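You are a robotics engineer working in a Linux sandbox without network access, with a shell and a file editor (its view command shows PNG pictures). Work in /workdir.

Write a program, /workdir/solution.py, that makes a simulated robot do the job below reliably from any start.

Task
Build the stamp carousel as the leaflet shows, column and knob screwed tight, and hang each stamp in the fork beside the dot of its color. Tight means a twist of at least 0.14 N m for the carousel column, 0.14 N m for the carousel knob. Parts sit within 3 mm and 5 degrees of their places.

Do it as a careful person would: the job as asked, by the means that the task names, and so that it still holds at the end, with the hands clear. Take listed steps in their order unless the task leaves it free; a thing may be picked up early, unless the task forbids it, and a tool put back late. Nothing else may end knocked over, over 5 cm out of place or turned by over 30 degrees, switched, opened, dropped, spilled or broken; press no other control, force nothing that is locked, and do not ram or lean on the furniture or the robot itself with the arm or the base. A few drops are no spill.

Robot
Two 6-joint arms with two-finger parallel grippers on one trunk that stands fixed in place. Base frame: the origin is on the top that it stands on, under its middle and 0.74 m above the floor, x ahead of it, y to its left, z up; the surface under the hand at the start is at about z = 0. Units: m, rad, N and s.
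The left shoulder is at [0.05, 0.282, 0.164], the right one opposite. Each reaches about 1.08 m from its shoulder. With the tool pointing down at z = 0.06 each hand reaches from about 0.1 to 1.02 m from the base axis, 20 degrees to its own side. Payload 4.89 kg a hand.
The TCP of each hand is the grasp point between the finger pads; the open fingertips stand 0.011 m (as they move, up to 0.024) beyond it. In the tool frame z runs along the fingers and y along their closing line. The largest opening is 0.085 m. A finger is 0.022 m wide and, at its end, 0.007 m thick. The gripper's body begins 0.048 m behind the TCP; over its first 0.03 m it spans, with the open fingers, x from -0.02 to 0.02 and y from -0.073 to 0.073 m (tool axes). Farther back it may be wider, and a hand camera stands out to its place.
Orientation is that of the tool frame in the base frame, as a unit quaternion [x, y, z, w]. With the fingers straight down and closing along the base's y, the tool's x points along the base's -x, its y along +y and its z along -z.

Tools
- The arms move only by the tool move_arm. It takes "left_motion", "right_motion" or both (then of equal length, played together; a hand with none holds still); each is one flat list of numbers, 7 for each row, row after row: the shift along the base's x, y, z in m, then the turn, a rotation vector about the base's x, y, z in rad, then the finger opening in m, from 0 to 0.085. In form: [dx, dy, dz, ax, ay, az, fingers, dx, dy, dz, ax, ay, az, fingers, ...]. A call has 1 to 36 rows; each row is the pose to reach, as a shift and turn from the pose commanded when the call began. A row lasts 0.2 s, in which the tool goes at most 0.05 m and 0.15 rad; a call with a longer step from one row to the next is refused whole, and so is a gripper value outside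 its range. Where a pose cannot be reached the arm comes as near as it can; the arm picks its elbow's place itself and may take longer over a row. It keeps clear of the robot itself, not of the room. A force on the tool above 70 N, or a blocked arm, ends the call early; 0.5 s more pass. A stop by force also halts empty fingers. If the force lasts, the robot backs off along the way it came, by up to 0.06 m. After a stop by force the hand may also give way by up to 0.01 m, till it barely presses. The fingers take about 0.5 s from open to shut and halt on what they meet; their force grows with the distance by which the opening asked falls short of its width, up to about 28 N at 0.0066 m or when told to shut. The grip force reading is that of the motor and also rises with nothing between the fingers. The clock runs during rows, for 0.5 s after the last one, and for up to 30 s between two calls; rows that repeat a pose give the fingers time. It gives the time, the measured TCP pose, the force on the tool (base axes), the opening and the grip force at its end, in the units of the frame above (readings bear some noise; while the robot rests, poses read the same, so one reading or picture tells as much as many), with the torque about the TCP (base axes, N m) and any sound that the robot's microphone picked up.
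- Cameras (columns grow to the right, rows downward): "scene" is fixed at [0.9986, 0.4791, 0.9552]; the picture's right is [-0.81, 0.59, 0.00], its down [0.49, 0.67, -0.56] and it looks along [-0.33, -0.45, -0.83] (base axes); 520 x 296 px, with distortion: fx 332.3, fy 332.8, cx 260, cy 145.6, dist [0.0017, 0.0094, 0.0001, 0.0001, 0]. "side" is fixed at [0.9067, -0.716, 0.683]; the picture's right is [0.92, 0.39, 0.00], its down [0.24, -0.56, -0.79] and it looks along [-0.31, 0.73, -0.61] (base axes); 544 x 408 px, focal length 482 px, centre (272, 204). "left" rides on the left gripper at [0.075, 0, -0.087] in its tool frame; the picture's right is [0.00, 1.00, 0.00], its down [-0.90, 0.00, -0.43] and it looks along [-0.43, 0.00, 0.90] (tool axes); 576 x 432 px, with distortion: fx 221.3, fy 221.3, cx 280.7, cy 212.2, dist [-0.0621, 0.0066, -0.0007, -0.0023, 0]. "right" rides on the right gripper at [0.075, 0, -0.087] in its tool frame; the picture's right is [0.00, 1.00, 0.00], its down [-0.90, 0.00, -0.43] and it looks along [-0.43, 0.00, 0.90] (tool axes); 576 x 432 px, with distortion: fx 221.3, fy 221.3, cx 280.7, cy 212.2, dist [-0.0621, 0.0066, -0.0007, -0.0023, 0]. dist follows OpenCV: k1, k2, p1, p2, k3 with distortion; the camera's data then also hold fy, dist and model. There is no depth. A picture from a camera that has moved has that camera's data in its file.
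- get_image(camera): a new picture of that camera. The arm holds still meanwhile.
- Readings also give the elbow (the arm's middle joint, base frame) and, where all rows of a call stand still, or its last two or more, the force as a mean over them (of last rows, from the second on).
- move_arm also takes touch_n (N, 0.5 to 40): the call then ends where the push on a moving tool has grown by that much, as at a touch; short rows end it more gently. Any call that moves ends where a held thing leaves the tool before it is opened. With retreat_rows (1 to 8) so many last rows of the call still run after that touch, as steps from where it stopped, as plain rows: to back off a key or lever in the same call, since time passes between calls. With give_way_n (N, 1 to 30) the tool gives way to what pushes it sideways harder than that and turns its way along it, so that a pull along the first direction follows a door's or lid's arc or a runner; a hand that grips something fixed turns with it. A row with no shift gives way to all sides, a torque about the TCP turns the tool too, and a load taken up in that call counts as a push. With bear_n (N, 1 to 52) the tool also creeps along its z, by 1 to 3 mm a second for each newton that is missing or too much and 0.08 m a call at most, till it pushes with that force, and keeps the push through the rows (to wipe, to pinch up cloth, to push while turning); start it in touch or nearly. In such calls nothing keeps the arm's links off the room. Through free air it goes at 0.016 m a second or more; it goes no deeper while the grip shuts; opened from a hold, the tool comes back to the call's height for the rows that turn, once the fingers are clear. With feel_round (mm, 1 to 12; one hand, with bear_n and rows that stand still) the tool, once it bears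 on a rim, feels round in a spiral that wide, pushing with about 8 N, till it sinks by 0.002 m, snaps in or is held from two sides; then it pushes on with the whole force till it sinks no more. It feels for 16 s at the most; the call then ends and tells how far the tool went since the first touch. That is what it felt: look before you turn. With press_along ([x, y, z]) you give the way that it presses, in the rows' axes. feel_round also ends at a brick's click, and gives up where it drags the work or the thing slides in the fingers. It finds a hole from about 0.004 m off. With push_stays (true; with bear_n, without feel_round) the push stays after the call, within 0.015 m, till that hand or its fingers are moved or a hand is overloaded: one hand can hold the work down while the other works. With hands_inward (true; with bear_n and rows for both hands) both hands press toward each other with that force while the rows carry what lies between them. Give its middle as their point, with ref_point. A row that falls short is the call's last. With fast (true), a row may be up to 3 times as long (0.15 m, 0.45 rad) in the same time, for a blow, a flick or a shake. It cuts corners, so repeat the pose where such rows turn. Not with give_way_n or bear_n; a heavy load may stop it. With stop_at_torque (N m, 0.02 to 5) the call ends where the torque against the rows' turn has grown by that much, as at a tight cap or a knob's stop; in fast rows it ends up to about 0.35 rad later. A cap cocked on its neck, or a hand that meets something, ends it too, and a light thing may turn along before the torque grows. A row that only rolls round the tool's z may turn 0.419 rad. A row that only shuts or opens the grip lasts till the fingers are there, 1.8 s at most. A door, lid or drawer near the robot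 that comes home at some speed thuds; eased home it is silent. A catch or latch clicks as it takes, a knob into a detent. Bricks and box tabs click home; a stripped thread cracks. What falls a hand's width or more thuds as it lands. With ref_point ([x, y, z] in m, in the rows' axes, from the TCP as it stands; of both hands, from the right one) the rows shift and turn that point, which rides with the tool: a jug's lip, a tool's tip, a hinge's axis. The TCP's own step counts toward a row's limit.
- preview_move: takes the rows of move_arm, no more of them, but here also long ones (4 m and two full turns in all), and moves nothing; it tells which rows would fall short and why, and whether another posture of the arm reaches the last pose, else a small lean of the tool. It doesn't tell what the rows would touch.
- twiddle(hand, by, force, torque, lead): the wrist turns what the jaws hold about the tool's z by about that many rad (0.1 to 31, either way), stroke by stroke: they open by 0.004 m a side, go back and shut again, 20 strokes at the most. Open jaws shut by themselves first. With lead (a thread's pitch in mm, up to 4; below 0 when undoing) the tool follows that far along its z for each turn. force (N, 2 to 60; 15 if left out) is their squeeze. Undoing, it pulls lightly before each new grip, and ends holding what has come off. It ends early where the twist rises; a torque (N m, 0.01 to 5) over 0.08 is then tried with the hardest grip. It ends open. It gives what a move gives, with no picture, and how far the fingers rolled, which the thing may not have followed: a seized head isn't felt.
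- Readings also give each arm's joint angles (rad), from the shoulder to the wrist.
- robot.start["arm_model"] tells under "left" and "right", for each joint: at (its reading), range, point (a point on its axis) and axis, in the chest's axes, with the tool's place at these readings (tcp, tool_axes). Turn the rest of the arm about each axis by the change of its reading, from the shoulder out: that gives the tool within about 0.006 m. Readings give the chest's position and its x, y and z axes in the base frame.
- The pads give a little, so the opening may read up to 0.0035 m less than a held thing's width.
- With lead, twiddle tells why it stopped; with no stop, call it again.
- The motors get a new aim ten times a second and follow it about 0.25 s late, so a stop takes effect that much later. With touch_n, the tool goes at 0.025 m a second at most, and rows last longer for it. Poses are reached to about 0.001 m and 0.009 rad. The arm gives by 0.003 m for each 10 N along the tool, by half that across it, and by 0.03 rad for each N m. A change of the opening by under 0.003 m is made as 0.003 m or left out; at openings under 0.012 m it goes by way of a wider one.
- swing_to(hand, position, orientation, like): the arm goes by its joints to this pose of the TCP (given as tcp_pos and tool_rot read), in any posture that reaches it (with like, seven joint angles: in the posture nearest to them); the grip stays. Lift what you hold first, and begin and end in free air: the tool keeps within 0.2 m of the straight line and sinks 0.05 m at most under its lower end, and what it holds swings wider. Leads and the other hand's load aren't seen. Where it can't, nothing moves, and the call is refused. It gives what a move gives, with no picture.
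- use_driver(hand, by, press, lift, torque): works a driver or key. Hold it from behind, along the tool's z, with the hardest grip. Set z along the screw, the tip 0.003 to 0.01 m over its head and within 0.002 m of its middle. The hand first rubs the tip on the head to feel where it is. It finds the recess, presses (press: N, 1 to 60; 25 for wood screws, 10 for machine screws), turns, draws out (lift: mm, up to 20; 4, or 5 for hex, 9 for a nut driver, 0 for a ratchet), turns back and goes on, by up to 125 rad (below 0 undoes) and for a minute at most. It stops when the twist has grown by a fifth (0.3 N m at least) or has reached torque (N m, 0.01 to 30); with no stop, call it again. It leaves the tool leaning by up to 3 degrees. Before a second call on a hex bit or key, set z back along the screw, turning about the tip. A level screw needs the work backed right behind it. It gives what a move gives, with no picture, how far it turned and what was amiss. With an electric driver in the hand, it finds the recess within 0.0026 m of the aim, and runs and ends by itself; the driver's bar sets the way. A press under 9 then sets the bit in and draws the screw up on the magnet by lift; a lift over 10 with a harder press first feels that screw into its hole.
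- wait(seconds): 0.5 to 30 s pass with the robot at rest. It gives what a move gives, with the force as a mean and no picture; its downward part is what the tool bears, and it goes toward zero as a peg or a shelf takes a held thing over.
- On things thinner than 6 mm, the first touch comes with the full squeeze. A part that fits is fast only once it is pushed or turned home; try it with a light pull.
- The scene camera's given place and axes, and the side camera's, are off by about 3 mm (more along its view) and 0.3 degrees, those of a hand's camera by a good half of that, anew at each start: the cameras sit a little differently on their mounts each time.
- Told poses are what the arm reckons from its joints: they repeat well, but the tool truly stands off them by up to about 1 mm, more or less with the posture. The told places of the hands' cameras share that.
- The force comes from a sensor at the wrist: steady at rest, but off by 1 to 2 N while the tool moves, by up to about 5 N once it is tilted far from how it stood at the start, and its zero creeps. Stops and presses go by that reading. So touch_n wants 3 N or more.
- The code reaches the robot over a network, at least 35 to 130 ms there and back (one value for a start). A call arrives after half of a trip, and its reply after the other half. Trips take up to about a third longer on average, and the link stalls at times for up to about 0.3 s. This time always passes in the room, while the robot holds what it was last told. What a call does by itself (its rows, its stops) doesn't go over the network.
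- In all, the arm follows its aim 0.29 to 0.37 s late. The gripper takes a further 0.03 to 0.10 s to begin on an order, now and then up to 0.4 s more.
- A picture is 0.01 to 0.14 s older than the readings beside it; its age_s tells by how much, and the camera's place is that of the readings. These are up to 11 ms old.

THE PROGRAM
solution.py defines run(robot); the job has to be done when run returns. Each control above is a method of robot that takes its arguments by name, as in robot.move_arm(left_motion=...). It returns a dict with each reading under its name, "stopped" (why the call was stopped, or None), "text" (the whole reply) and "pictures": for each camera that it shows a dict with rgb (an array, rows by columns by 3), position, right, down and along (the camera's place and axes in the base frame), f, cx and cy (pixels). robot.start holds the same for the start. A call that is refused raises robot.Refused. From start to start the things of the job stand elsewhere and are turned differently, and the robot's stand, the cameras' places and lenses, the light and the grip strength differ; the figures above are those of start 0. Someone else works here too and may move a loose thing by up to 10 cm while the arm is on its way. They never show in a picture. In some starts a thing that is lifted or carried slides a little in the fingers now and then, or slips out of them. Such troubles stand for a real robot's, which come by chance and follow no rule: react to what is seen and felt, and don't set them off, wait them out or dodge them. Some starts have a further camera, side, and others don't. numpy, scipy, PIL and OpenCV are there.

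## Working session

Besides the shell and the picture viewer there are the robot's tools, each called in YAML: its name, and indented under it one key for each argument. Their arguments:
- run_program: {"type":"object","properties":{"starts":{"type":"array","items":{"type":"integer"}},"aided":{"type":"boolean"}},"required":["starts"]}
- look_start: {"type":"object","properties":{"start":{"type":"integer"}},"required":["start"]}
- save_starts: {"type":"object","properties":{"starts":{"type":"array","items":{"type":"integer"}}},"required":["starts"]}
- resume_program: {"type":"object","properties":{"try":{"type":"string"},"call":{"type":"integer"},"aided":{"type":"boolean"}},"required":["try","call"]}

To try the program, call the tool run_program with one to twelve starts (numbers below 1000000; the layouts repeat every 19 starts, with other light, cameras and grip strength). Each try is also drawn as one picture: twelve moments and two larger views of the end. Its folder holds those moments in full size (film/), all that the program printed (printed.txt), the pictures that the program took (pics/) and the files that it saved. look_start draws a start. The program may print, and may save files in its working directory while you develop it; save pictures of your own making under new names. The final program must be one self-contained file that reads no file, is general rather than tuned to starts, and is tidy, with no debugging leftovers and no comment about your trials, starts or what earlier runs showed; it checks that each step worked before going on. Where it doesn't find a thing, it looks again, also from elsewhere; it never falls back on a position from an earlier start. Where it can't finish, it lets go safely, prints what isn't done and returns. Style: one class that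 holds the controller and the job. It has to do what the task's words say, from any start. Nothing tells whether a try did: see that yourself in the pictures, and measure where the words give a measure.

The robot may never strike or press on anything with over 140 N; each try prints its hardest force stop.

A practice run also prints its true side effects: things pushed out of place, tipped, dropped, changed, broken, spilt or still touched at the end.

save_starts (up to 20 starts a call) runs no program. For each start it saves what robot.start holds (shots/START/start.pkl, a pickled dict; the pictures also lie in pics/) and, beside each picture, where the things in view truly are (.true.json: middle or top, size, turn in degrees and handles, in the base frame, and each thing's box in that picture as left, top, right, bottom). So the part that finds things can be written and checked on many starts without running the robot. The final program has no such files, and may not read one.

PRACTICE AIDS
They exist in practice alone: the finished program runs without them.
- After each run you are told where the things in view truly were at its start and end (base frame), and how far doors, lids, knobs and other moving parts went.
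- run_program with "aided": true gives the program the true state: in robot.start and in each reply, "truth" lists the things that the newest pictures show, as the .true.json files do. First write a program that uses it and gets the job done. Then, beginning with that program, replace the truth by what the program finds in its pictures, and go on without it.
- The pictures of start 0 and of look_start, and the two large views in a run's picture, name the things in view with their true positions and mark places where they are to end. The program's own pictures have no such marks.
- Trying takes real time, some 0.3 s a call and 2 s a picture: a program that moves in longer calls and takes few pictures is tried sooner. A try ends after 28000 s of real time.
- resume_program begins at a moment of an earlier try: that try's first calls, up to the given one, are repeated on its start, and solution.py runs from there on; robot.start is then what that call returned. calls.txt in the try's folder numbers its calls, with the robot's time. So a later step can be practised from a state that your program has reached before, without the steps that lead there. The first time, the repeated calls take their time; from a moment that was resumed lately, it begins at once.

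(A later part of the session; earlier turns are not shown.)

```bash
cd /workdir && cat src/00_head.py src/05_class.py src/30_motion.py src/35_looking.py
```

```text
"""Builds the stamp carousel and hangs each stamp in the fork beside the dot of its colour.

Poses are 4 x 4 matrices in the base frame. A stance is a pose of the tool written as
(x, y, z, yaw, tilt, roll): at yaw 0 the hand's camera looks ahead, and a positive tilt leans
the hand forward, so that its camera comes on top. A step that goes wrong raises RuntimeError
and is tried again from a fresh look.
"""
import itertools
from types import SimpleNamespace

import cv2
import numpy as np
from scipy.optimize import linear_sum_assignment
from scipy.sparse.csgraph import dijkstra
from scipy.spatial.transform import Rotation

MM = 0.001
DEG = np.pi / 180
UP = np.array([0.0, 0.0, 1.0])
HANDS = ("left", "right")
TRAYS = ("first tray", "second tray")

# The leaflet: the dots round the wheel (counter-clockwise from above) and the order of hanging.
COLOURS = {"yellow": (210, 185, 55), "green": (70, 160, 100), "white": (230, 230, 230), "orange": (230, 130, 60),
           "purple": (95, 60, 160), "black": (35, 35, 40), "red": (205, 55, 55), "blue": (50, 105, 210)}
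FORKS = tuple(COLOURS)
HANGING_ORDER = ("red", "yellow", "white", "purple", "blue", "green", "orange", "black")

# The round portions of the parts, as (radius, height) in mm from the bottom up.
PROFILES = {
    "foot": [(65.7, 0), (65.7, 8.5), (48, 14), (16, 20), (3.3, 20), (3.3, 31)],
    "column": [(14, 0), (14, 14), (7.7, 14), (7.7, 70.5), (3.9, 70.5), (3.9, 87.5), (3.5, 87.5), (3.5, 96.5)],
    "wheel": [(13.6, 5.7), (13.6, 16)],
    "knob": [(14.8, 0), (14.8, 12.8), (11.5, 17.5), (6, 20)],
    "stamp": [(4.2, 18), (4.2, 35.5), (11.5, 47.5), (12, 55), (11.3, 61.5), (9.5, 66), (4, 68)],
}
# Where the fingers take a part: its width there, and the heights that the fingertips may go down to.
GRIPS = {"column": (0.016, (0.036, 0.026, 0.046, 0.056, 0.062)), "wheel": (0.027, (0.006,)),
         "knob": (0.030, (0.002,)), "stamp": (0.024, (0.045,))}
HUB_FLATS = (np.arange(8) + 0.5) * 45 * DEG
# The heights of a part's underside as it meets its pin, when it has slipped on, and when it is home.
SEATS = {"column": (0.031, 0.025, 0.020), "wheel": (0.1165, 0.090, 0.090), "knob": (0.1165, 0.114, 0.107)}
THREAD_PITCH = {"column": 1.25, "knob": 1.05}
# Where the fingers take a part to tighten it: its width there, the fingertips' height and the hand's lean.
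TIGHTENING_GRIPS = {"column": (0.028, 0.0025, -32 * DEG), "knob": (0.030, 0.003, 0)}
HANGING_RADIUS = 0.0665
OVER_THE_LIPS = 0.012
TRAY_FLOOR = 0.004
LEAFLET_TOP = ((0, 0.056, 0.265), (-30 * DEG, 0, 0))

WIDE_OPEN = 0.085
SPARE_OPENING = 0.014
SHOULDER = (0.06, 0.42, 0.163)
CAMERA = (0.075, 0, -0.087)
OPPONENTS = np.float32([[1 / 3, 1.2, 0.5], [1 / 3, -1.2, 0.5], [1 / 3, 0, -1]])
WOOD_HUE = (0.4, 1)
FAINT_EDGE = 0.05
# How far a guess at a pose may be off, along x, y and z and about them, for a thing that
# stands level, that rocks on its seat, that may lie anyhow, or that has slid in the fingers.
LEVEL = (0.01, 0.01, 1e-5, 1e-5, 1e-5, 0.2)
ROCKING = (0.01, 0.01, 1e-5, 0.005, 0.005, 0.2)
LOOSE = (0.01, 0.01, 0.002, 0.06, 0.06, 0.2)
SLID = (0.004, 0.002, 0.004, 0.005, 0.1, 0.1)
GOOD_FIT = {"foot": 0.4, "column": 0.37, "wheel": 0.4, "knob": 0.53, "stamp": 0.44, "tray": 0.4, "leaflet": 0.25}


class CarouselJob:
    """Finds the parts with the hands' cameras, builds the carousel and hangs the stamps."""

    def __init__(self, robot):
        self.robot = robot
        self.state = robot.start
        self.shapes = {kind: self.make_shape(kind) for kind in (*PROFILES, "tray", "leaflet", "stand")}
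        self.things = {}
        self.mounted = []
        self.lost = set()
        self.tints = {}
        self.held = self.holder = self.grip = self.taken_from = None
        self.leaflet_home = None
        self.mount_error = {}
        self.fingers = {hand: WIDE_OPEN for hand in HANDS}
        self.parked = set()
        self.snags = {hand: [] for hand in HANDS}

    # ------------------------------------------------------------------ the arms and the room round them

    @staticmethod
    def fingertip(opening):
        """How far the fingertips stand beyond the TCP."""
        return np.sqrt(0.0575 ** 2 - (opening / 2 - 0.0055) ** 2) - 0.033

    @staticmethod
    def tool_poses(stances):
        stances = np.asarray(stances, float)
        flat = stances.reshape(-1, 6)
        poses = np.tile(np.eye(4), (len(flat), 1, 1))
        poses[:, :3, :3] = Rotation.from_euler("ZYX", flat[:, 3:]).as_matrix() * (-1, 1, -1)
        poses[:, :3, 3] = flat[:, :3]
        return poses.reshape(stances.shape[:-1] + (4, 4))

    def stances(self, hand, tools):
        """Tool poses as stances, with the yaw wound as the wrist's roll has to take it."""
        flat = np.reshape(tools, (-1, 4, 4))
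        angles = Rotation.from_matrix(flat[:, :3, :3] * (-1, 1, -1)).as_euler("ZYX")
        wound = self.arm(hand, flat).wound
        angles[:, 0] = wound + self.wrap(angles[:, 0] - wound)
        return np.c_[flat[:, :3, 3], angles].reshape(np.shape(tools)[:-2] + (6,))

    def raised(self, poses, height):
        return self.pose(height * UP) @ poses

    def tool(self, hand):
        return self.pose(self.state[hand + "_tcp_pos"], Rotation.from_quat(self.state[hand + "_tool_rot"]).as_rotvec())

    def opening(self, hand):
        return float(np.clip(self.state[hand + "_opening"], 0, WIDE_OPEN))

    @staticmethod
    def shoulder(hand):
        return np.array(SHOULDER) * (1, 1 if hand == "left" else -1, 1)

    def arm(self, hand, tools):
        """Inverse kinematics, elbow up: spheres along the links, and whether each pose is in reach."""
        side = 1 if hand == "right" else -1
        shoulder = self.shoulder(hand)
        along = tools[:, :3, 2]
        wrist = tools[:, :3, 3] - 0.242 * along
        span = np.linalg.norm((wrist - shoulder)[:, :2], axis=1)
        swing = self.bearing(wrist - shoulder) - side * np.arcsin(0.134 / np.maximum(span, 0.134))
        ahead = self.heading(swing)
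        inward = side * np.cross(UP, ahead)
        pitch_axis = side * self.unit(np.cross(along, inward))
        middle_wrist = wrist - 0.1 * pitch_axis
        first_wrist = middle_wrist - 0.127 * inward
        forward, height = ((first_wrist - shoulder) * ahead).sum(1), first_wrist[:, 2] - shoulder[2]
        stretch = np.hypot(forward, height)
        lift = np.arctan2(height, forward) + np.arccos(np.clip((0.425 ** 2 - 0.392 ** 2 + stretch ** 2) / (0.85 * stretch), -1, 1))
        elbow = shoulder + 0.425 * (np.cos(lift)[:, None] * ahead + np.sin(lift)[:, None] * UP)
        roll = np.arctan2(-(tools[:, :3, 1] * pitch_axis).sum(1), -(tools[:, :3, 0] * pitch_axis).sum(1))
        rim = [shoulder + 0.188 * inward + 0.04 * (np.cos(angle) * ahead + np.sin(angle) * UP) for angle in np.arange(8) * 45 * DEG]
        root, top, upper = shoulder + 0.138 * inward, elbow + 0.138 * inward, (elbow - shoulder) / 0.425
        links = (*((point, point, 0.03, 1) for point in rim), (shoulder + 0.038 * inward, shoulder + 0.158 * inward, 0.06, 4),
                 (root, top, 0.046, 20), (root + 0.04 * upper, root + 0.075 * upper, 0.062, 2), (top - 0.075 * upper, top - 0.04 * upper, 0.062, 2),
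                 (top, elbow, 0.06, 3), (elbow, first_wrist, 0.047, 10),
                 (first_wrist - 0.03 * inward, middle_wrist, 0.05, 4), (middle_wrist - 0.04 * pitch_axis, wrist, 0.05, 4),
                 (wrist - 0.04 * along, wrist + 0.08 * along, 0.05, 4))
        return SimpleNamespace(
            centres=np.concatenate([np.linspace(a, b, count, axis=1) for a, b, _, count in links], 1),
            radii=np.concatenate([np.full(count, radius) for _, _, radius, count in links]), wound=swing + roll,
            in_reach=(span > 0.17) & (stretch > 0.15) & (stretch < 0.79) & (lift < 170 * DEG) & (abs(roll) < 2.97))

    def hand_spheres(self, opening):
        """Rows of (x, y, z, radius) in the tool frame: the finger pads, their links, the palm and the camera."""
        inner, tip = opening / 2, self.fingertip(opening)
        pads = [(sx * x, sy * (inner + y), tip - back, radius) for sx in (-1, 1) for sy in (-1, 1)
                for x, y, back, radius in ((0.007, 0.004, 0.004, 0.005), (0.005, 0.005, 0.016, 0.008), (0.005, 0.007, 0.03, 0.009))]
        links = [(0, sy * y, z, radius) for sy in (-1, 1)
                 for y, z, radius in ((inner + 0.01, tip - 0.045, 0.017), (inner + 0.022, tip - 0.054, 0.018), (0.045, -0.072, 0.026))]
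        body = [(0, 0, -0.08, 0.036), (0, 0, -0.115, 0.046), (0.075, 0, -0.098, 0.034), (0.045, 0, -0.125, 0.03), (-0.042, 0, -0.093, 0.028)]
        return np.array(pads + links + body)

    def spheres(self, hand, tools, opening):
        """Spheres that cover an arm and its hand at each of these poses, from the shoulder out."""
        arm, hand_rows = self.arm(hand, tools), self.hand_spheres(opening)[::-1]
        centres = np.einsum("nij,kj->nki", tools[:, :3, :3], hand_rows[:, :3]) + tools[:, None, :3, 3]
        return np.concatenate([arm.centres, centres], 1), np.r_[arm.radii, hand_rows[:, 3]], arm.in_reach

    @staticmethod
    def apart(centres, radii, other_centres, other_radii):
        """The least gap between two sets of spheres, pose by pose."""
        squares = (centres ** 2).sum(-1)[:, :, None] + (other_centres ** 2).sum(-1)[:, None] - 2 * centres @ other_centres.swapaxes(1, 2)
        return (np.sqrt(np.maximum(squares, 0)) - radii[:, None] - other_radii).min((1, 2))

    def between_arms(self, hand, tools, others):
        """The gap between an arm, at each of these tool poses, and the other arm at all of those."""
        centres, radii, _ = self.spheres(HANDS[hand == "left"], others, WIDE_OPEN)
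        return self.apart(*self.spheres(hand, tools, WIDE_OPEN)[:2], centres.reshape(1, -1, 3), np.tile(radii, len(others)))

    def clearance(self, hand, tools, opening, ignore=()):
        """The gap, up to 0.04 m, that an arm and its load leave at each pose, also to where it was held up before; -1 out of reach."""
        flat = np.reshape(tools, (-1, 4, 4))
        centres, radii, in_reach = self.spheres(hand, flat, opening)
        upper_arm, forearm, wrist_and_hand, all_but_pads = slice(36), slice(36, None), slice(53, None), slice(-12)
        stand = self.distances("stand", np.eye(4), centres[:, forearm].reshape(-1, 3)).reshape(len(flat), -1) - radii[forearm]
        beside = np.linalg.norm((centres - self.shoulder(HANDS[hand == "left"]))[..., :2], axis=-1) - radii - 0.19
        gaps = np.min([
            np.minimum((centres[..., 2] - radii)[:, all_but_pads].min(1) - TRAY_FLOOR, 0.04), stand.min(1), beside.min(1),
            self.apart(centres[:, upper_arm], radii[upper_arm], centres[:, wrist_and_hand], radii[wrist_and_hand]) - 0.025], 0)
        for snag in self.snags[hand]:
            astray = np.linalg.norm((flat - snag)[:, :3, 3], axis=1) + 0.06 * np.linalg.norm((flat - snag)[:, :3, :3], axis=(1, 2))
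            gaps = np.minimum(gaps, astray - 0.03)
        if hand == self.holder:
            load = self.apply(self.grip, self.shapes[self.things[self.held].kind].hull)
            centres = np.concatenate([centres, np.einsum("nij,kj->nki", flat[:, :3, :3], load) + flat[:, None, :3, 3]], 1)
            radii = np.r_[radii, np.full(len(load), 0.002)]
        for name, thing in self.things.items():
            if name == self.held or name in ignore:
                continue
            shape = self.shapes[thing.kind]
            local = (centres - thing.pose[:3, 3]) @ thing.pose[:3, :3] - shape.middle
            which, sphere = np.nonzero((abs(local) - shape.extent).max(-1) < radii + 0.04)
            if len(which):
                np.minimum.at(gaps, which, self.distances(thing.kind, thing.pose, centres[which, sphere]) - radii[sphere])
        return np.where(in_reach, gaps, -1).reshape(np.shape(tools)[:-2])

    # ------------------------------------------------------------------ moving

    @staticmethod
    def steps(start, goal, step, turn):
        """Evenly spaced stances after a start, up to a goal."""
        count = max(np.linalg.norm((goal - start)[:3]) / step, abs(goal - start)[3:].sum() / turn, 1)
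        return np.linspace(start, goal, int(np.ceil(count)) + 1)[1:]

    def command(self, hand, shifts, **options):
        """Moves a hand by these rows of shifts and turns. Tells whether it went on to the end."""
        rows = np.c_[shifts, np.full(len(shifts), self.fingers[hand])]
        self.state = self.robot.move_arm(**{hand + "_motion": rows.ravel().tolist()}, **options)
        if hand == self.holder:
            name, part = self.held, self.things[self.held]
            part.pose = self.tool(hand) @ self.grip
            if self.opening(hand) < GRIPS[part.kind][0] / 3:
                self.held = self.holder = None
                if name not in self.mounted:
                    self.lost.add(name)
                    part.pose = self.pose(self.middle(name) * (1, 1, 0))
                raise RuntimeError(f"the {self.title(name)} slipped out of the fingers")
        return not self.state["stopped"]

    def glide(self, hand, goal, step=0.04, **options):
        """Moves the tool straight to a pose. Tells whether it got there."""
        tools = self.tool_poses(self.steps(*self.stances(hand, [self.tool(hand), goal]), step, 0.13))
        while len(tools):
            start = self.tool(hand)
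            turns = Rotation.from_matrix(tools[:, :3, :3] @ start[:3, :3].T).as_rotvec()
            count = min(34, np.argmax(np.r_[np.linalg.norm(turns, axis=1) > 2.8, True]))
            rows = np.c_[tools[:count, :3, 3] - start[:3, 3], turns[:count]]
            aim, tools = tools[count - 1], tools[count:]
            went_on = self.command(hand, rows if len(tools) else np.vstack([rows, rows[-1], rows[-1]]), **options)
            distance, angle = self.mismatch(self.tool(hand), aim)
            if not went_on or distance > 0.004 or angle > 2.5 * DEG:
                return False
        return True

    def creep(self, hand, goal, step=0.004, touch=5):
        """Like glide, but slow, and stops at a touch."""
        return self.glide(hand, goal, step, touch_n=touch)

    def leg_cost(self, hand, start, end, opening, least, alone):
        """What a straight leg costs on top of its length: for passing close by things, and for going across low down."""
        tools = self.tool_poses(self.steps(start, end, 0.012, 0.1))
        gaps = self.clearance(hand, tools, opening)
        if not alone:
            gaps = np.minimum(gaps, self.between_arms(hand, tools, self.tool(HANDS[hand == "left"])[None]) - 0.015)
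        lowest = tools[:, 2, 3] - (0.07 if hand == self.holder else 0.02)
        skimming = np.linalg.norm((end - start)[:2]) * np.maximum(0.13 - lowest, 0).mean()
        return np.maximum(0.02 - gaps, 0).sum() + 100 * skimming if gaps.min() > least else np.inf

    def route(self, hand, goal, opening, alone=False):
        """The corners of a short and roomy way to a pose, or None; if `alone`, as if the other arm were away."""
        start, end = self.stances(hand, [self.tool(hand), goal])
        least = np.clip(self.clearance(hand, np.array([self.tool(hand), goal]), opening).min() - 0.003, -0.03, 0.004)
        corners = [stance + np.r_[rise * UP, 0, 0, 0] for rise in (0, 0.04, 0.08, 0.13, 0.2) for stance in (start, end)]
        shoulder = self.shoulder(hand)[:2]
        for share, inward, height in itertools.product((0, 0.5, 1), (0, 0.25, 0.45, -0.2), (0.24, 0.4)):
            between = start + share * (end - start)
            corners.append(np.r_[between[:2] + inward * (shoulder - between[:2]), height, np.clip(between[3], -2, 2), 0, 0])
        corners = np.array(corners)
        spans = abs(corners[:, None] - corners)
        costs = np.linalg.norm(spans[..., :3], axis=-1) + 0.1 * spans[..., 3:].sum(-1) + 0.05
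        blocked = 2 + np.flatnonzero(self.clearance(hand, self.tool_poses(corners[2:]), opening) <= least)
        costs[blocked], checked = np.inf, set()
        while True:
            _, before = dijkstra(costs, indices=0, return_predecessors=True)
            way = [1]
            while way[0] > 0:
                way.insert(0, before[way[0]])
            if way[0] < 0:
                return None
            fresh = set(zip(way, way[1:])) - checked
            if not fresh:
                return self.tool_poses(corners[way[1:]])
            for a, b in fresh:
                costs[a, b] += self.leg_cost(hand, corners[a], corners[b], opening, least, alone)
            checked |= fresh

    def follow(self, hand, goal, opening):
        """Takes a hand through free air to a pose, and tells whether it got there. Empty fingers then take the opening."""
        opening = self.opening(hand) if hand == self.holder else opening
        corners = self.route(hand, goal, max(self.opening(hand), opening))
        if corners is None:
            return False
        for corner in corners:
            if not self.glide(hand, corner, 0.03 if hand == self.holder else 0.04):
                self.snags[hand].append(self.tool(hand))
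                return False
        if hand != self.holder and abs(self.opening(hand) - opening) > 0.003:
            self.set_fingers(hand, opening)
        return True

    def park(self, hand, others):
        """Takes a hand to where it is out of the way of the other one, which is to pass these tool poses."""
        side = 1 if hand == "left" else -1
        tools = self.tool_poses([(*(self.shoulder(hand) * (1, 1, 0) + reach * self.heading(side * angle * DEG) + height * UP), 0, 0, 0)
                                 for angle in range(-45, 31, 5) for reach in (0.3, 0.4, 0.5, 0.6, 0.7) for height in (0.36, 0.55)])
        distance = np.minimum(self.between_arms(hand, tools, others), 0.2)
        merit = distance + 0.05 * side * tools[:, 1, 3] - 0.2 * tools[:, 2, 3] + 30 * np.minimum(self.clearance(hand, tools, WIDE_OPEN), 0.012)
        if any(self.follow(hand, tool, WIDE_OPEN) for tool in tools[np.argsort(-merit)[:8]]):
            self.parked.add(hand)

    def make_way(self, hand, goal):
        """Has the other hand parked, well clear of this one's way to a pose and on down."""
        other = HANDS[hand == "left"]
        corners = self.route(hand, goal, self.opening(hand), alone=True)
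        if corners is None:
            return
        corners = self.stances(hand, [self.tool(hand), *corners, self.raised(goal, -0.1)])
        way = self.tool_poses(np.vstack([corners[0], *(self.steps(a, b, 0.1, 1) for a, b in zip(corners, corners[1:]))]))
        if other not in self.parked or self.between_arms(other, self.tool(other)[None], way)[0] < 0.04:
            self.park(other, way)
        self.parked.discard(hand)

    def travel(self, hand, goal, opening=WIDE_OPEN):
        self.make_way(hand, goal)
        if not self.follow(hand, goal, opening):
            raise RuntimeError(f"the {hand} hand doesn't get through")

    def set_fingers(self, hand, opening):
        self.fingers[hand] = opening
        self.command(hand, np.zeros((3, 6)))

    # ------------------------------------------------------------------ looking

    def viewpoints(self, hand, point, azimuth, distance):
        """Tool poses, the best first, from which the hand's camera sees a point while it looks along an azimuth."""
        options = np.array(list(itertools.product(
            np.array([0, -15, 15, -35, 35, -60, 60, 180]) * DEG, np.array([0, -15, 20, 45]) * DEG, (0, -0.5, 0.5), (1, 1.25, 1.6))))
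        turn, tilt, aside, farther = options.T
        tools = self.tool_poses(np.c_[np.zeros((len(options), 3)), azimuth + turn, tilt, np.zeros(len(options))])
        sight = self.unit(np.c_[np.full(len(options), -0.42), aside, np.ones(len(options))])
        tools[:, :3, 3] = point - np.einsum("nij,nj->ni", tools[:, :3, :3], CAMERA + sight * (distance * farther)[:, None])
        wanted = self.unit(0.42 * self.heading(azimuth) - UP)
        astray = np.linalg.norm(np.einsum("nij,nj->ni", tools[:, :3, :3], sight) - wanted, axis=1)
        gaps = self.clearance(hand, tools, WIDE_OPEN)
        cost = 2 * astray + 0.5 * abs(tilt) + 0.5 * abs(aside) + farther - 40 * np.minimum(gaps, 0.025)
        order = np.argsort(cost)
        return tools[order][gaps[order] > 0.006]

    def view_of(self, hand, point, azimuth, distance):
        """A view of a point along about this azimuth, or None where the hand can't get one."""
        for rank in range(4):
            for tool in self.viewpoints(hand, point, azimuth, distance)[rank:rank + 1]:
                self.make_way(hand, tool)
                if self.follow(hand, tool, WIDE_OPEN):
                    return self.photograph(hand)
        return None

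    def look_round(self, hand, point, azimuth, count, distance):
        """Views of a point from evenly spaced sides, taken in the order that winds the wrist least."""
        yaw = self.stances(hand, self.tool(hand))[3]
        azimuths = np.sort(self.wrap(azimuth + np.arange(count) * 2 * np.pi / count))
        azimuths = azimuths if abs(azimuths[0] - yaw) < abs(azimuths[-1] - yaw) else azimuths[::-1]
        views = [self.view_of(hand, point, angle, distance) for angle in azimuths]
        return [view for view in views if view]

    def nearest_hand(self, point):
        """The hand that gets the better look at a point."""
        counts = [len(self.viewpoints(hand, point, 0.0, 0.3)) for hand in HANDS]
        own = int(point[1] < 0)
        return HANDS[own if 2 * counts[own] >= counts[1 - own] else 1 - own]

    def locate(self, hand, name):
        """Takes a close look at a thing from opposite sides; where it isn't there, looks for it further afield."""
        for count in (2, 2, 4, 6, 6):
            pose, before = self.things[name].pose, self.middle(name)
            if not self.upright(name):
                azimuth = self.bearing(pose[:3, 2]) + 90 * DEG
            else:
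                azimuth = self.bearing(pose[:3, 1]) if name in FORKS else 90 * DEG
            views = self.look_round(hand, before, azimuth, count, 0.23)
            self.track_others(name, views)
            if not views or not self.track(name, views):
                self.seek(name)
                continue
            sure = np.linalg.norm(self.middle(name) - before) < 0.02
            if name in FORKS and name not in self.mounted:
                sure = self.has_its_colour(name, views) and sure
                sure = sure and (not self.upright(name) or self.turn_to_label(name, views) or count > 4)
            if sure:
                self.lost.discard(name)
                return
        raise RuntimeError(f"the {self.title(name)} can't be made out")

    def seek(self, name):
        """Looks for a lost thing from higher up: round its last place, and then all over the work place."""
        last = self.middle(name) * (1, 1, 0)
        others = [self.middle(other) * (1, 1, 0) for other in (*TRAYS, "foot") if other in self.things]
        for place in (last, *(last + 0.2 * self.heading(np.arange(4) * 90 * DEG)), *others):
            views = self.look_round(self.nearest_hand(place), place, 45 * DEG, 4 if place is last else 2, 0.32)
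            if not views:
                continue
            self.track_others(name, views)
            if name in FORKS and name in self.mounted:
                if self.track(name, views):
                    return
                self.mounted.remove(name)
            if name not in ("foot", *self.mounted):
                self.lost.add(name)
            if self.track(name, views, 0.22, place):
                return
        raise RuntimeError(f"the {self.title(name)} is nowhere to be seen")

    # ------------------------------------------------------------------ the survey

    def overview(self):
        """Views of the whole work place: the hands look down and back from high over where they stand."""
        views = [self.photograph("scene")]
        for hand in HANDS:
            wrist = np.r_[self.tool(hand)[:2, 3], 0.62]
            for tilt in (40 * DEG, 0):
                goal = self.tool_poses((0, 0, 0, 0, tilt, 0))
                goal[:3, 3] = wrist + 0.242 * goal[:3, 2]
                self.glide(hand, self.raised(self.tool(hand), max(0, 0.378 - self.tool(hand)[2, 3])))
                self.glide(hand, goal)
                views.append(self.photograph(hand))
        return views

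    def register(self, names, kind, regions, reach):
        """Gives the missing ones of these names to the best fits in the regions, each a centre and its views."""
        missing = [name for name in names if name not in self.things]
        if not missing:
            return
        found = [row for centre, views in regions if views for row in self.search(None, kind, views, centre, reach, 10 + len(missing))]
        for _, pose in sorted(found, key=lambda row: -row[0]):
            middle = self.apply(pose, self.shapes[kind].middle)
            twin = any(np.linalg.norm(middle - self.middle(name)) < self.shapes[kind].extent[:2].min() * 1.8
                       for name in names if name in self.things)
            if missing and not twin and not self.overlaps(None, kind, pose):
                self.things[missing.pop(0)] = SimpleNamespace(kind=kind, pose=pose)

    def survey(self):
        """Finds all things of the job, and how the cameras sit on the hands."""
        whole = [((0.35, 0), self.overview())]
        self.register(["leaflet"], "leaflet", whole, 0.45)
        if self.leaflet_home is None and "leaflet" in self.things:
            self.leaflet_home = self.things["leaflet"].pose
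        self.register(TRAYS, "tray", whole, 0.5)
        self.register(["foot"], "foot", whole, 0.5)
        for place in itertools.product((0.5, 0.3), (0, 0.3, -0.3), [0]):
            if "foot" not in self.things:
                views = self.look_round(self.nearest_hand(np.array(place)), np.array(place), 90 * DEG, 2, 0.4)
                self.register(["foot"], "foot", [(place, views)], 0.25)
        if "foot" not in self.things:
            raise RuntimeError("the foot is nowhere to be seen")
        for hand in HANDS[::-1]:
            if hand not in self.mount_error:
                self.calibrate_on_foot(hand)
        self.find_parts()

    def calibrate_on_foot(self, hand):
        for _ in range(3):
            far = self.look_round(hand, self.middle("foot"), 0.0, 3, 0.34)
            if not far or not self.track("foot", far[-1:]):
                self.seek("foot")
                continue
            views = far + self.look_round(hand, self.middle("foot"), 45 * DEG, 4, 0.24)
            foot = self.things["foot"]
            fits = [self.fit("foot", "foot", foot.pose, [view], LEVEL, 0.008) for view in views]
            if min(score for _, score in fits) > 0.3 and max(self.mismatch(pose, foot.pose)[0] for pose, _ in fits) < 0.012:
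                return self.calibrate(hand, views)
        raise RuntimeError("the foot can't be made out")

    def find_parts(self):
        """Looks over the trays for the parts, and over the table round them while any is missing."""
        trays = sorted((self.middle(name) * (1, 1, 0) for name in TRAYS if name in self.things), key=lambda place: -place[1])
        round_foot = self.middle("foot") * (1, 1, 0) + 0.33 * self.heading(np.array([90, -90, 130, 50, -130, -50]) * DEG)
        seen = []
        for places in (trays, *round_foot[:, None]):
            regions = [(place, self.look_round(self.nearest_hand(place), place, 45 * DEG, 4, 0.34)) for place in places]
            seen += [view for _, views in regions for view in views]
            self.register(TRAYS, "tray", regions, 0.2)
            for name in set(TRAYS) & set(self.things):
                self.things[name].pose = self.fit(name, "tray", self.things[name].pose, self.shown(name, seen), LEVEL, 0.008)[0]
            for names, kind in ((["wheel"], "wheel"), (FORKS, "stamp"), (["knob"], "knob"), (["column"], "column")):
                self.register(names, kind, regions, 0.28)
            missing = [name for name in (*SEATS, *FORKS) if name not in self.things]
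            if not missing:
                return self.sort_stamps(seen)
        raise RuntimeError(f"{len(missing)} of the parts are nowhere to be seen")
```

```bash
cd /workdir && cat src/40_handling.py; echo ------; 
```

```text
    # ------------------------------------------------------------------ taking and putting down

    def grasps(self, name, leans):
        """Tool poses that take a part with the hand leaning by these angles, and a cost for each."""
        part = self.things[name]
        width, heights = GRIPS[part.kind]
        tip, upright = self.fingertip(width), self.upright(name)
        pads = self.hand_spheres(width + SPARE_OPENING)[:12]
        axis = UP if upright else part.pose[:3, 2]
        turns = HUB_FLATS if name == "wheel" else np.arange(24) * 15 * DEG
        yaws = self.bearing(part.pose[:3, 1]) + turns if upright else self.bearing(axis) + np.array([0, np.pi])
        tools, costs = [], []
        for yaw, lean, (rank, height) in itertools.product(yaws, np.array(leans) * DEG, enumerate(heights[:1] if upright else heights)):
            tool = self.tool_poses((0, 0, 0, yaw, lean, 0))
            corners = self.apply(tool, [(-0.011, 0, tip), (0.011, 0, tip)])
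            on_axis = self.apply(tool, (-0.009 * np.clip(lean / (35 * DEG), -1, 1) if upright else 0, 0, tip))
            beyond = ((on_axis - corners) @ axis).max() if upright else 0
            tool[:3, 3] = self.apply(part.pose, (0, 0, height + beyond)) - on_axis
            tool[2, 3] += 0 if upright else np.clip(self.ground(tool[:3, 3]) + 0.0025 - tool[2, 3] - corners[:, 2].min(), -0.008, 0.003)
            if upright or (self.distances(part.kind, part.pose, self.apply(tool, pads[:, :3])) - pads[:, 3]).min() > 0.002:
                tools.append(tool)
                costs.append(0.1 * rank + (abs(lean) if upright else 0))
        return np.reshape(tools, (-1, 4, 4)), np.array(costs)

    def room(self, hand, name, tools, ignore=()):
        """The gap that the hand leaves as it comes down to each of these poses and shuts on a part, or lets go of it."""
        width, ignore = GRIPS[self.things[name].kind][0], (name, *ignore)
        way = np.array([self.raised(tools, height) for height in (0, 0.012, 0.03, 0.06, 0.1)])
        return np.minimum(self.clearance(hand, way, width + SPARE_OPENING, ignore).min(0), self.clearance(hand, tools, width, ignore))

    def plan(self, name, hands, leans, goals, ignore=()):
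        """The roomiest way to take a part and bring it to one of the goals, or None."""
        grasps, costs = self.grasps(name, leans)
        if not len(grasps) or not len(goals):
            return None
        grips = np.linalg.inv(grasps) @ self.things[name].pose
        if name in FORKS and len(goals) == 1:
            costs = costs + 0.6 * abs(grips[:, 0, 0]) + 0.2 * (grips[:, 0, 1] < 0)
        best = None
        for hand in hands:
            gaps = self.room(hand, name, grasps, ignore if name in self.mounted else ())
            cost = costs + np.linalg.norm(self.middle(name) - self.shoulder(hand)) + 0.008 / np.clip(gaps, 0.001, 0.012)
            for index in [index for index in np.argsort(cost) if gaps[index] > 0.001][:16]:
                if best and cost[index] + 0.008 / 0.012 >= best.cost:
                    break
                places = goals @ np.linalg.inv(grips[index])
                place_gaps = self.room(hand, name, places, ignore)
                winding = abs(self.stances(hand, places)[:, 3] - self.stances(hand, grasps[index])[3])
                total = np.where(place_gaps > 0.001, cost[index] + 0.008 / np.clip(place_gaps, 0.001, 0.012) + 0.01 * winding, np.inf)
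                if total.min() < (best.cost if best else np.inf):
                    best = SimpleNamespace(cost=total.min(), hand=hand, grasp=grasps[index], goal=goals[total.argmin()])
        return best

    def free_spots(self, name, footprint):
        """Upright poses on the level among the things of the job, where a part of this radius is clear of all else."""
        corners = [self.apply(thing.pose, self.shapes[thing.kind].hull) for thing in self.things.values() if thing.kind not in GRIPS]
        table = cv2.convexHull(np.vstack([*corners, np.zeros(3)])[:, :2].astype(np.float32))
        spots = self.middle("foot") * (1, 1, 0) + [(x, y, 0) for x, y in itertools.product(np.arange(-0.45, 0.45, 0.015), repeat=2)]
        spots = spots[[cv2.pointPolygonTest(table, (x, y), True) > footprint for x, y, _ in spots]]
        spots[:, 2] = [self.ground(spot) for spot in spots]
        gaps = np.full(len(spots), 0.06)
        for other, thing in self.things.items():
            if other != name:
                gap = np.min([self.distances(thing.kind, thing.pose, spots + z * UP) for z in (0.004, 0.05, 0.09)], 0) - footprint
                gaps = np.minimum(gaps, np.where(gap > 0.01, 0.06, gap) if thing.kind == "tray" else gap)
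        spots = spots[gaps > 0.01][np.argsort((0.05 * np.linalg.norm(spots - self.middle(name), axis=1) - gaps)[gaps > 0.01])]
        chosen, above = [], self.raised(self.spins(4) @ self.tool_poses(np.zeros(6)), GRIPS[self.things[name].kind][1][0] + 0.024)
        while len(spots) and len(chosen) < 8:
            reachable = max(self.room(hand, name, self.pose(spots[0]) @ above).max() for hand in HANDS) > 0.01
            chosen += [spots[0]] * int(reachable)
            spots = spots[np.linalg.norm(spots - spots[0], axis=1) > (0.05 if reachable else 0.025)]
        return np.reshape([self.pose(spot) @ spin for spot in chosen for spin in self.spins(8)], (-1, 4, 4))

    def plan_clearing(self, name, hands):
        """A way to stand a part on a free spot, or else to lay it there so that it can be stood up next."""
        part = self.things[name]
        shape = self.shapes[part.kind]
        spots = self.free_spots(name, np.linalg.norm(shape.points[:, :2], axis=1).max())
        if self.upright(name):
            return self.plan(name, hands, (0, 15, -15, 30, -30, 45), spots)
        plan = self.plan(name, hands, (45, 38, 52, 60), spots)
        if plan:
            return plan
        lying = self.free_spots(name, shape.radius) @ self.pose(-self.middle(name) * (1, 1, 0) - self.ground(self.middle(name)) * UP)
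        grasps, _ = self.grasps(name, (45,))
        following = lying[:, None] @ grasps[grasps[:, :3, 2] @ part.pose[:3, 2] < 0]
        if following.size:
            gaps = np.max([self.room(hand, name, following).max(1) for hand in HANDS], 0)
            lying = lying[gaps >= min(gaps.max(), 0.008)]
        return self.plan(name, hands, (0, 20, -20, 40), lying @ part.pose)

    def fetch(self, name, goals, ignore=()):
        """Takes up a part, with the hand straight above it, so that it can be brought to one of the goals.

        A part that lies, or that the hand can't come straight down on, is first stood on a free spot.
        """
        def make_plan():
            direct = self.plan(name, HANDS, (0,), goals(), ignore) if self.upright(name) else None
            return direct, direct or self.plan_clearing(name, HANDS)

        for _ in range(7):
            plan = None if name in self.lost else make_plan()[1]
            hand = plan.hand if plan else self.nearest_hand(self.middle(name))
            self.locate(hand, name)
            direct, plan = make_plan()
            if plan is None:
                self.make_room(name)
            elif plan.hand == hand and self.take(hand, name, plan.grasp):
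                if direct:
                    return
                self.put_down(plan.goal)
        raise RuntimeError(f"the {self.title(name)} can't be taken")

    def make_room(self, name):
        """Clears the way to a part that the hands can't get at: turns the leaflet a little, or moves the nearest loose part."""
        for goal in self.leaflet_places():
            before, self.things["leaflet"].pose = self.things["leaflet"].pose, goal
            helps = self.plan_clearing(name, HANDS)
            self.things["leaflet"].pose = before
            if helps:
                return self.shift_leaflet(goal)
        loose = [other for other in (*SEATS, *FORKS) if other != name and other not in self.mounted]
        for other in sorted(loose, key=lambda other: np.linalg.norm(self.middle(other) - self.middle(name)))[:2]:
            plan = self.plan_clearing(other, HANDS)
            if plan:
                self.locate(plan.hand, other)
                plan = self.plan_clearing(other, [plan.hand])
            if plan and self.take(plan.hand, other, plan.grasp):
                return self.put_down(plan.goal)
        raise RuntimeError(f"the hands can't get at the {self.title(name)}")

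    def leaflet_places(self):
        """Free poses for the leaflet, a little way round from how it was found."""
        if self.leaflet_home is None:
            return []
        places = [self.leaflet_home @ self.pose((0, -shift, 0), turn * DEG * UP) for shift in (0.015, 0) for turn in (-14, 14)]
        others = [("stand", np.eye(4)), *((thing.kind, thing.pose) for thing in self.things.values() if thing.kind != "leaflet")]
        return [place for place in places
                if min(self.distances(*other, self.apply(place, self.shapes["leaflet"].points)).min() for other in others) > 0.005]

    def shift_leaflet(self, goal):
        """Takes the leaflet by the faces of its top edge, and draws it over the table to a pose."""
        leaflet, opening = self.things["leaflet"], 0.03
        stances = np.array(list(itertools.product(np.arange(-3, 4) * 0.04, [0], (0.06, 0), (0, np.pi), np.arange(-2, 3) * 25 * DEG, [0])))
        above, pinches = (self.pose(*LEAFLET_TOP) @ self.tool_poses(stances[stances[:, 2] == height]) for height in (0.06, 0))
        before, gaps = leaflet.pose, []
        for leaflet.pose in (goal, before):
            gaps += [[self.clearance(hand, leaflet.pose @ tools, opening) for hand in HANDS] for tools in (above, pinches)]
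        merits = np.minimum(np.min(gaps, 0), 0.01) - 0.01 * abs(pinches[:, 0, 3]) + 0.001 * np.min(gaps[::2], 0)
        which, index = np.unravel_index(np.argmax(merits), merits.shape)
        hand = HANDS[which]
        self.travel(hand, before @ above[index], opening)
        if self.creep(hand, before @ pinches[index], touch=3):
            self.set_fingers(hand, 0)
            self.creep(hand, goal @ pinches[index], 0.002)
            leaflet.pose = self.tool(hand) @ np.linalg.inv(pinches[index])
            self.set_fingers(hand, opening)
        self.creep(hand, leaflet.pose @ above[index])

    def come_down(self, hand, name, grasp):
        """Brings open fingers down round a part, to a pose or till just above what it rests on."""
        if not self.creep(hand, grasp):
            if self.mismatch(self.tool(hand), grasp)[0] > 0.004:
                self.snags[hand] += [grasp] * ("blocked" in self.state["text"] or "out of reach" in self.state["text"])
                raise RuntimeError(f"the fingers met something on their way to the {self.title(name)}")
            self.glide(hand, self.raised(self.tool(hand), 0.002))

    def take(self, hand, name, grasp, lift=0.05):
        """Grips a part and lifts it. Gives False, with the hand above it, if it isn't where it was seen."""
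        part = self.things[name]
        width = GRIPS[part.kind][0]
        top = self.apply(part.pose, self.shapes[part.kind].hull)[:, 2].max()
        self.travel(hand, self.raised(grasp, top + 0.045 - grasp[2, 3]), width + SPARE_OPENING)
        pose, score = self.fit(name, part.kind, part.pose, [self.photograph(hand)], LEVEL)
        shift = self.apply(pose, self.shapes[part.kind].middle) - self.middle(name)
        if score < 0.65 * GOOD_FIT[part.kind] or np.linalg.norm(shift) > 0.005:
            return False
        sideways = self.pose(shift @ grasp[:3, 1] * grasp[:3, 1])
        part.pose = sideways @ part.pose
        self.come_down(hand, name, sideways @ grasp)
        self.set_fingers(hand, 0)
        if abs(self.opening(hand) - width) > 0.004:
            self.set_fingers(hand, max(width, self.opening(hand)) + SPARE_OPENING)
            raise RuntimeError(f"the fingers missed the {self.title(name)}")
        self.held, self.holder, self.taken_from = name, hand, part.pose
        self.grip = np.linalg.inv(self.tool(hand)) @ part.pose
        self.creep(hand, self.raised(self.tool(hand), lift), touch=10)
        return True

    def check_grip(self, view):
        """Corrects, from a view of the holding hand, how the part sits in the fingers.

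        The fingers' play lets it stand a little to a side; any other change counts only where the view is plain about it.
        """
        part, tool = self.things[self.held], self.tool(self.holder)
        shifted = np.array(ROCKING) * (1, 1, 1, 1, 1, 1e-4)
        pose, score = self.fit(self.held, part.kind, part.pose, [view], shifted)
        guesses = [self.pose(x * tool[:3, 0] + z * tool[:3, 2]) @ part.pose for x in (-0.005, 0, 0.005) for z in (-0.003, 0.003, 0.009)]
        fits = [self.fit(self.held, part.kind, guess, [view], SLID, axes=tool[:3, :3]) for guess in guesses]
        pose, score = max([(pose, score + (0.15 if score > 0.5 else 0.1)), *fits], key=lambda row: row[1])
        if score > GOOD_FIT[part.kind]:
            part.pose, self.grip = pose, np.linalg.inv(tool) @ pose

    def holding_at(self, pose):
        """The tool pose that brings the held part to a pose."""
        return pose @ np.linalg.inv(self.grip)

    def let_go(self, spare=SPARE_OPENING):
        """Opens the fingers round the held part. Gives the hand."""
        hand = self.holder
        self.held = self.holder = None
        self.set_fingers(hand, self.opening(hand) + spare)
        return hand

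    def withdraw(self, hand, height):
        """Takes the empty hand straight up till its TCP is at this height."""
        if self.tool(hand)[2, 3] < height - 0.002:
            self.glide(hand, self.raised(self.tool(hand), height - self.tool(hand)[2, 3]), 0.012)

    def put_down(self, goal):
        """Sets the held part on the table or a tray, and lets go of it."""
        hand, name = self.holder, self.held
        self.travel(hand, self.holding_at(self.raised(goal, 0.04)))
        view = self.photograph(hand)
        self.check_grip(view)
        self.track_others(name, [view])
        if self.clearance(hand, self.holding_at(self.raised(goal, 0.008)), self.opening(hand), TRAYS) < -0.002:
            raise RuntimeError(f"the spot for the {self.title(name)} is taken")
        self.creep(hand, self.holding_at(self.raised(goal, 0.012)))
        self.creep(hand, self.holding_at(self.raised(goal, -0.012)), 0.001, 4)
        self.things[name].pose = goal
        self.withdraw(self.let_go(), 0.15)
------
```

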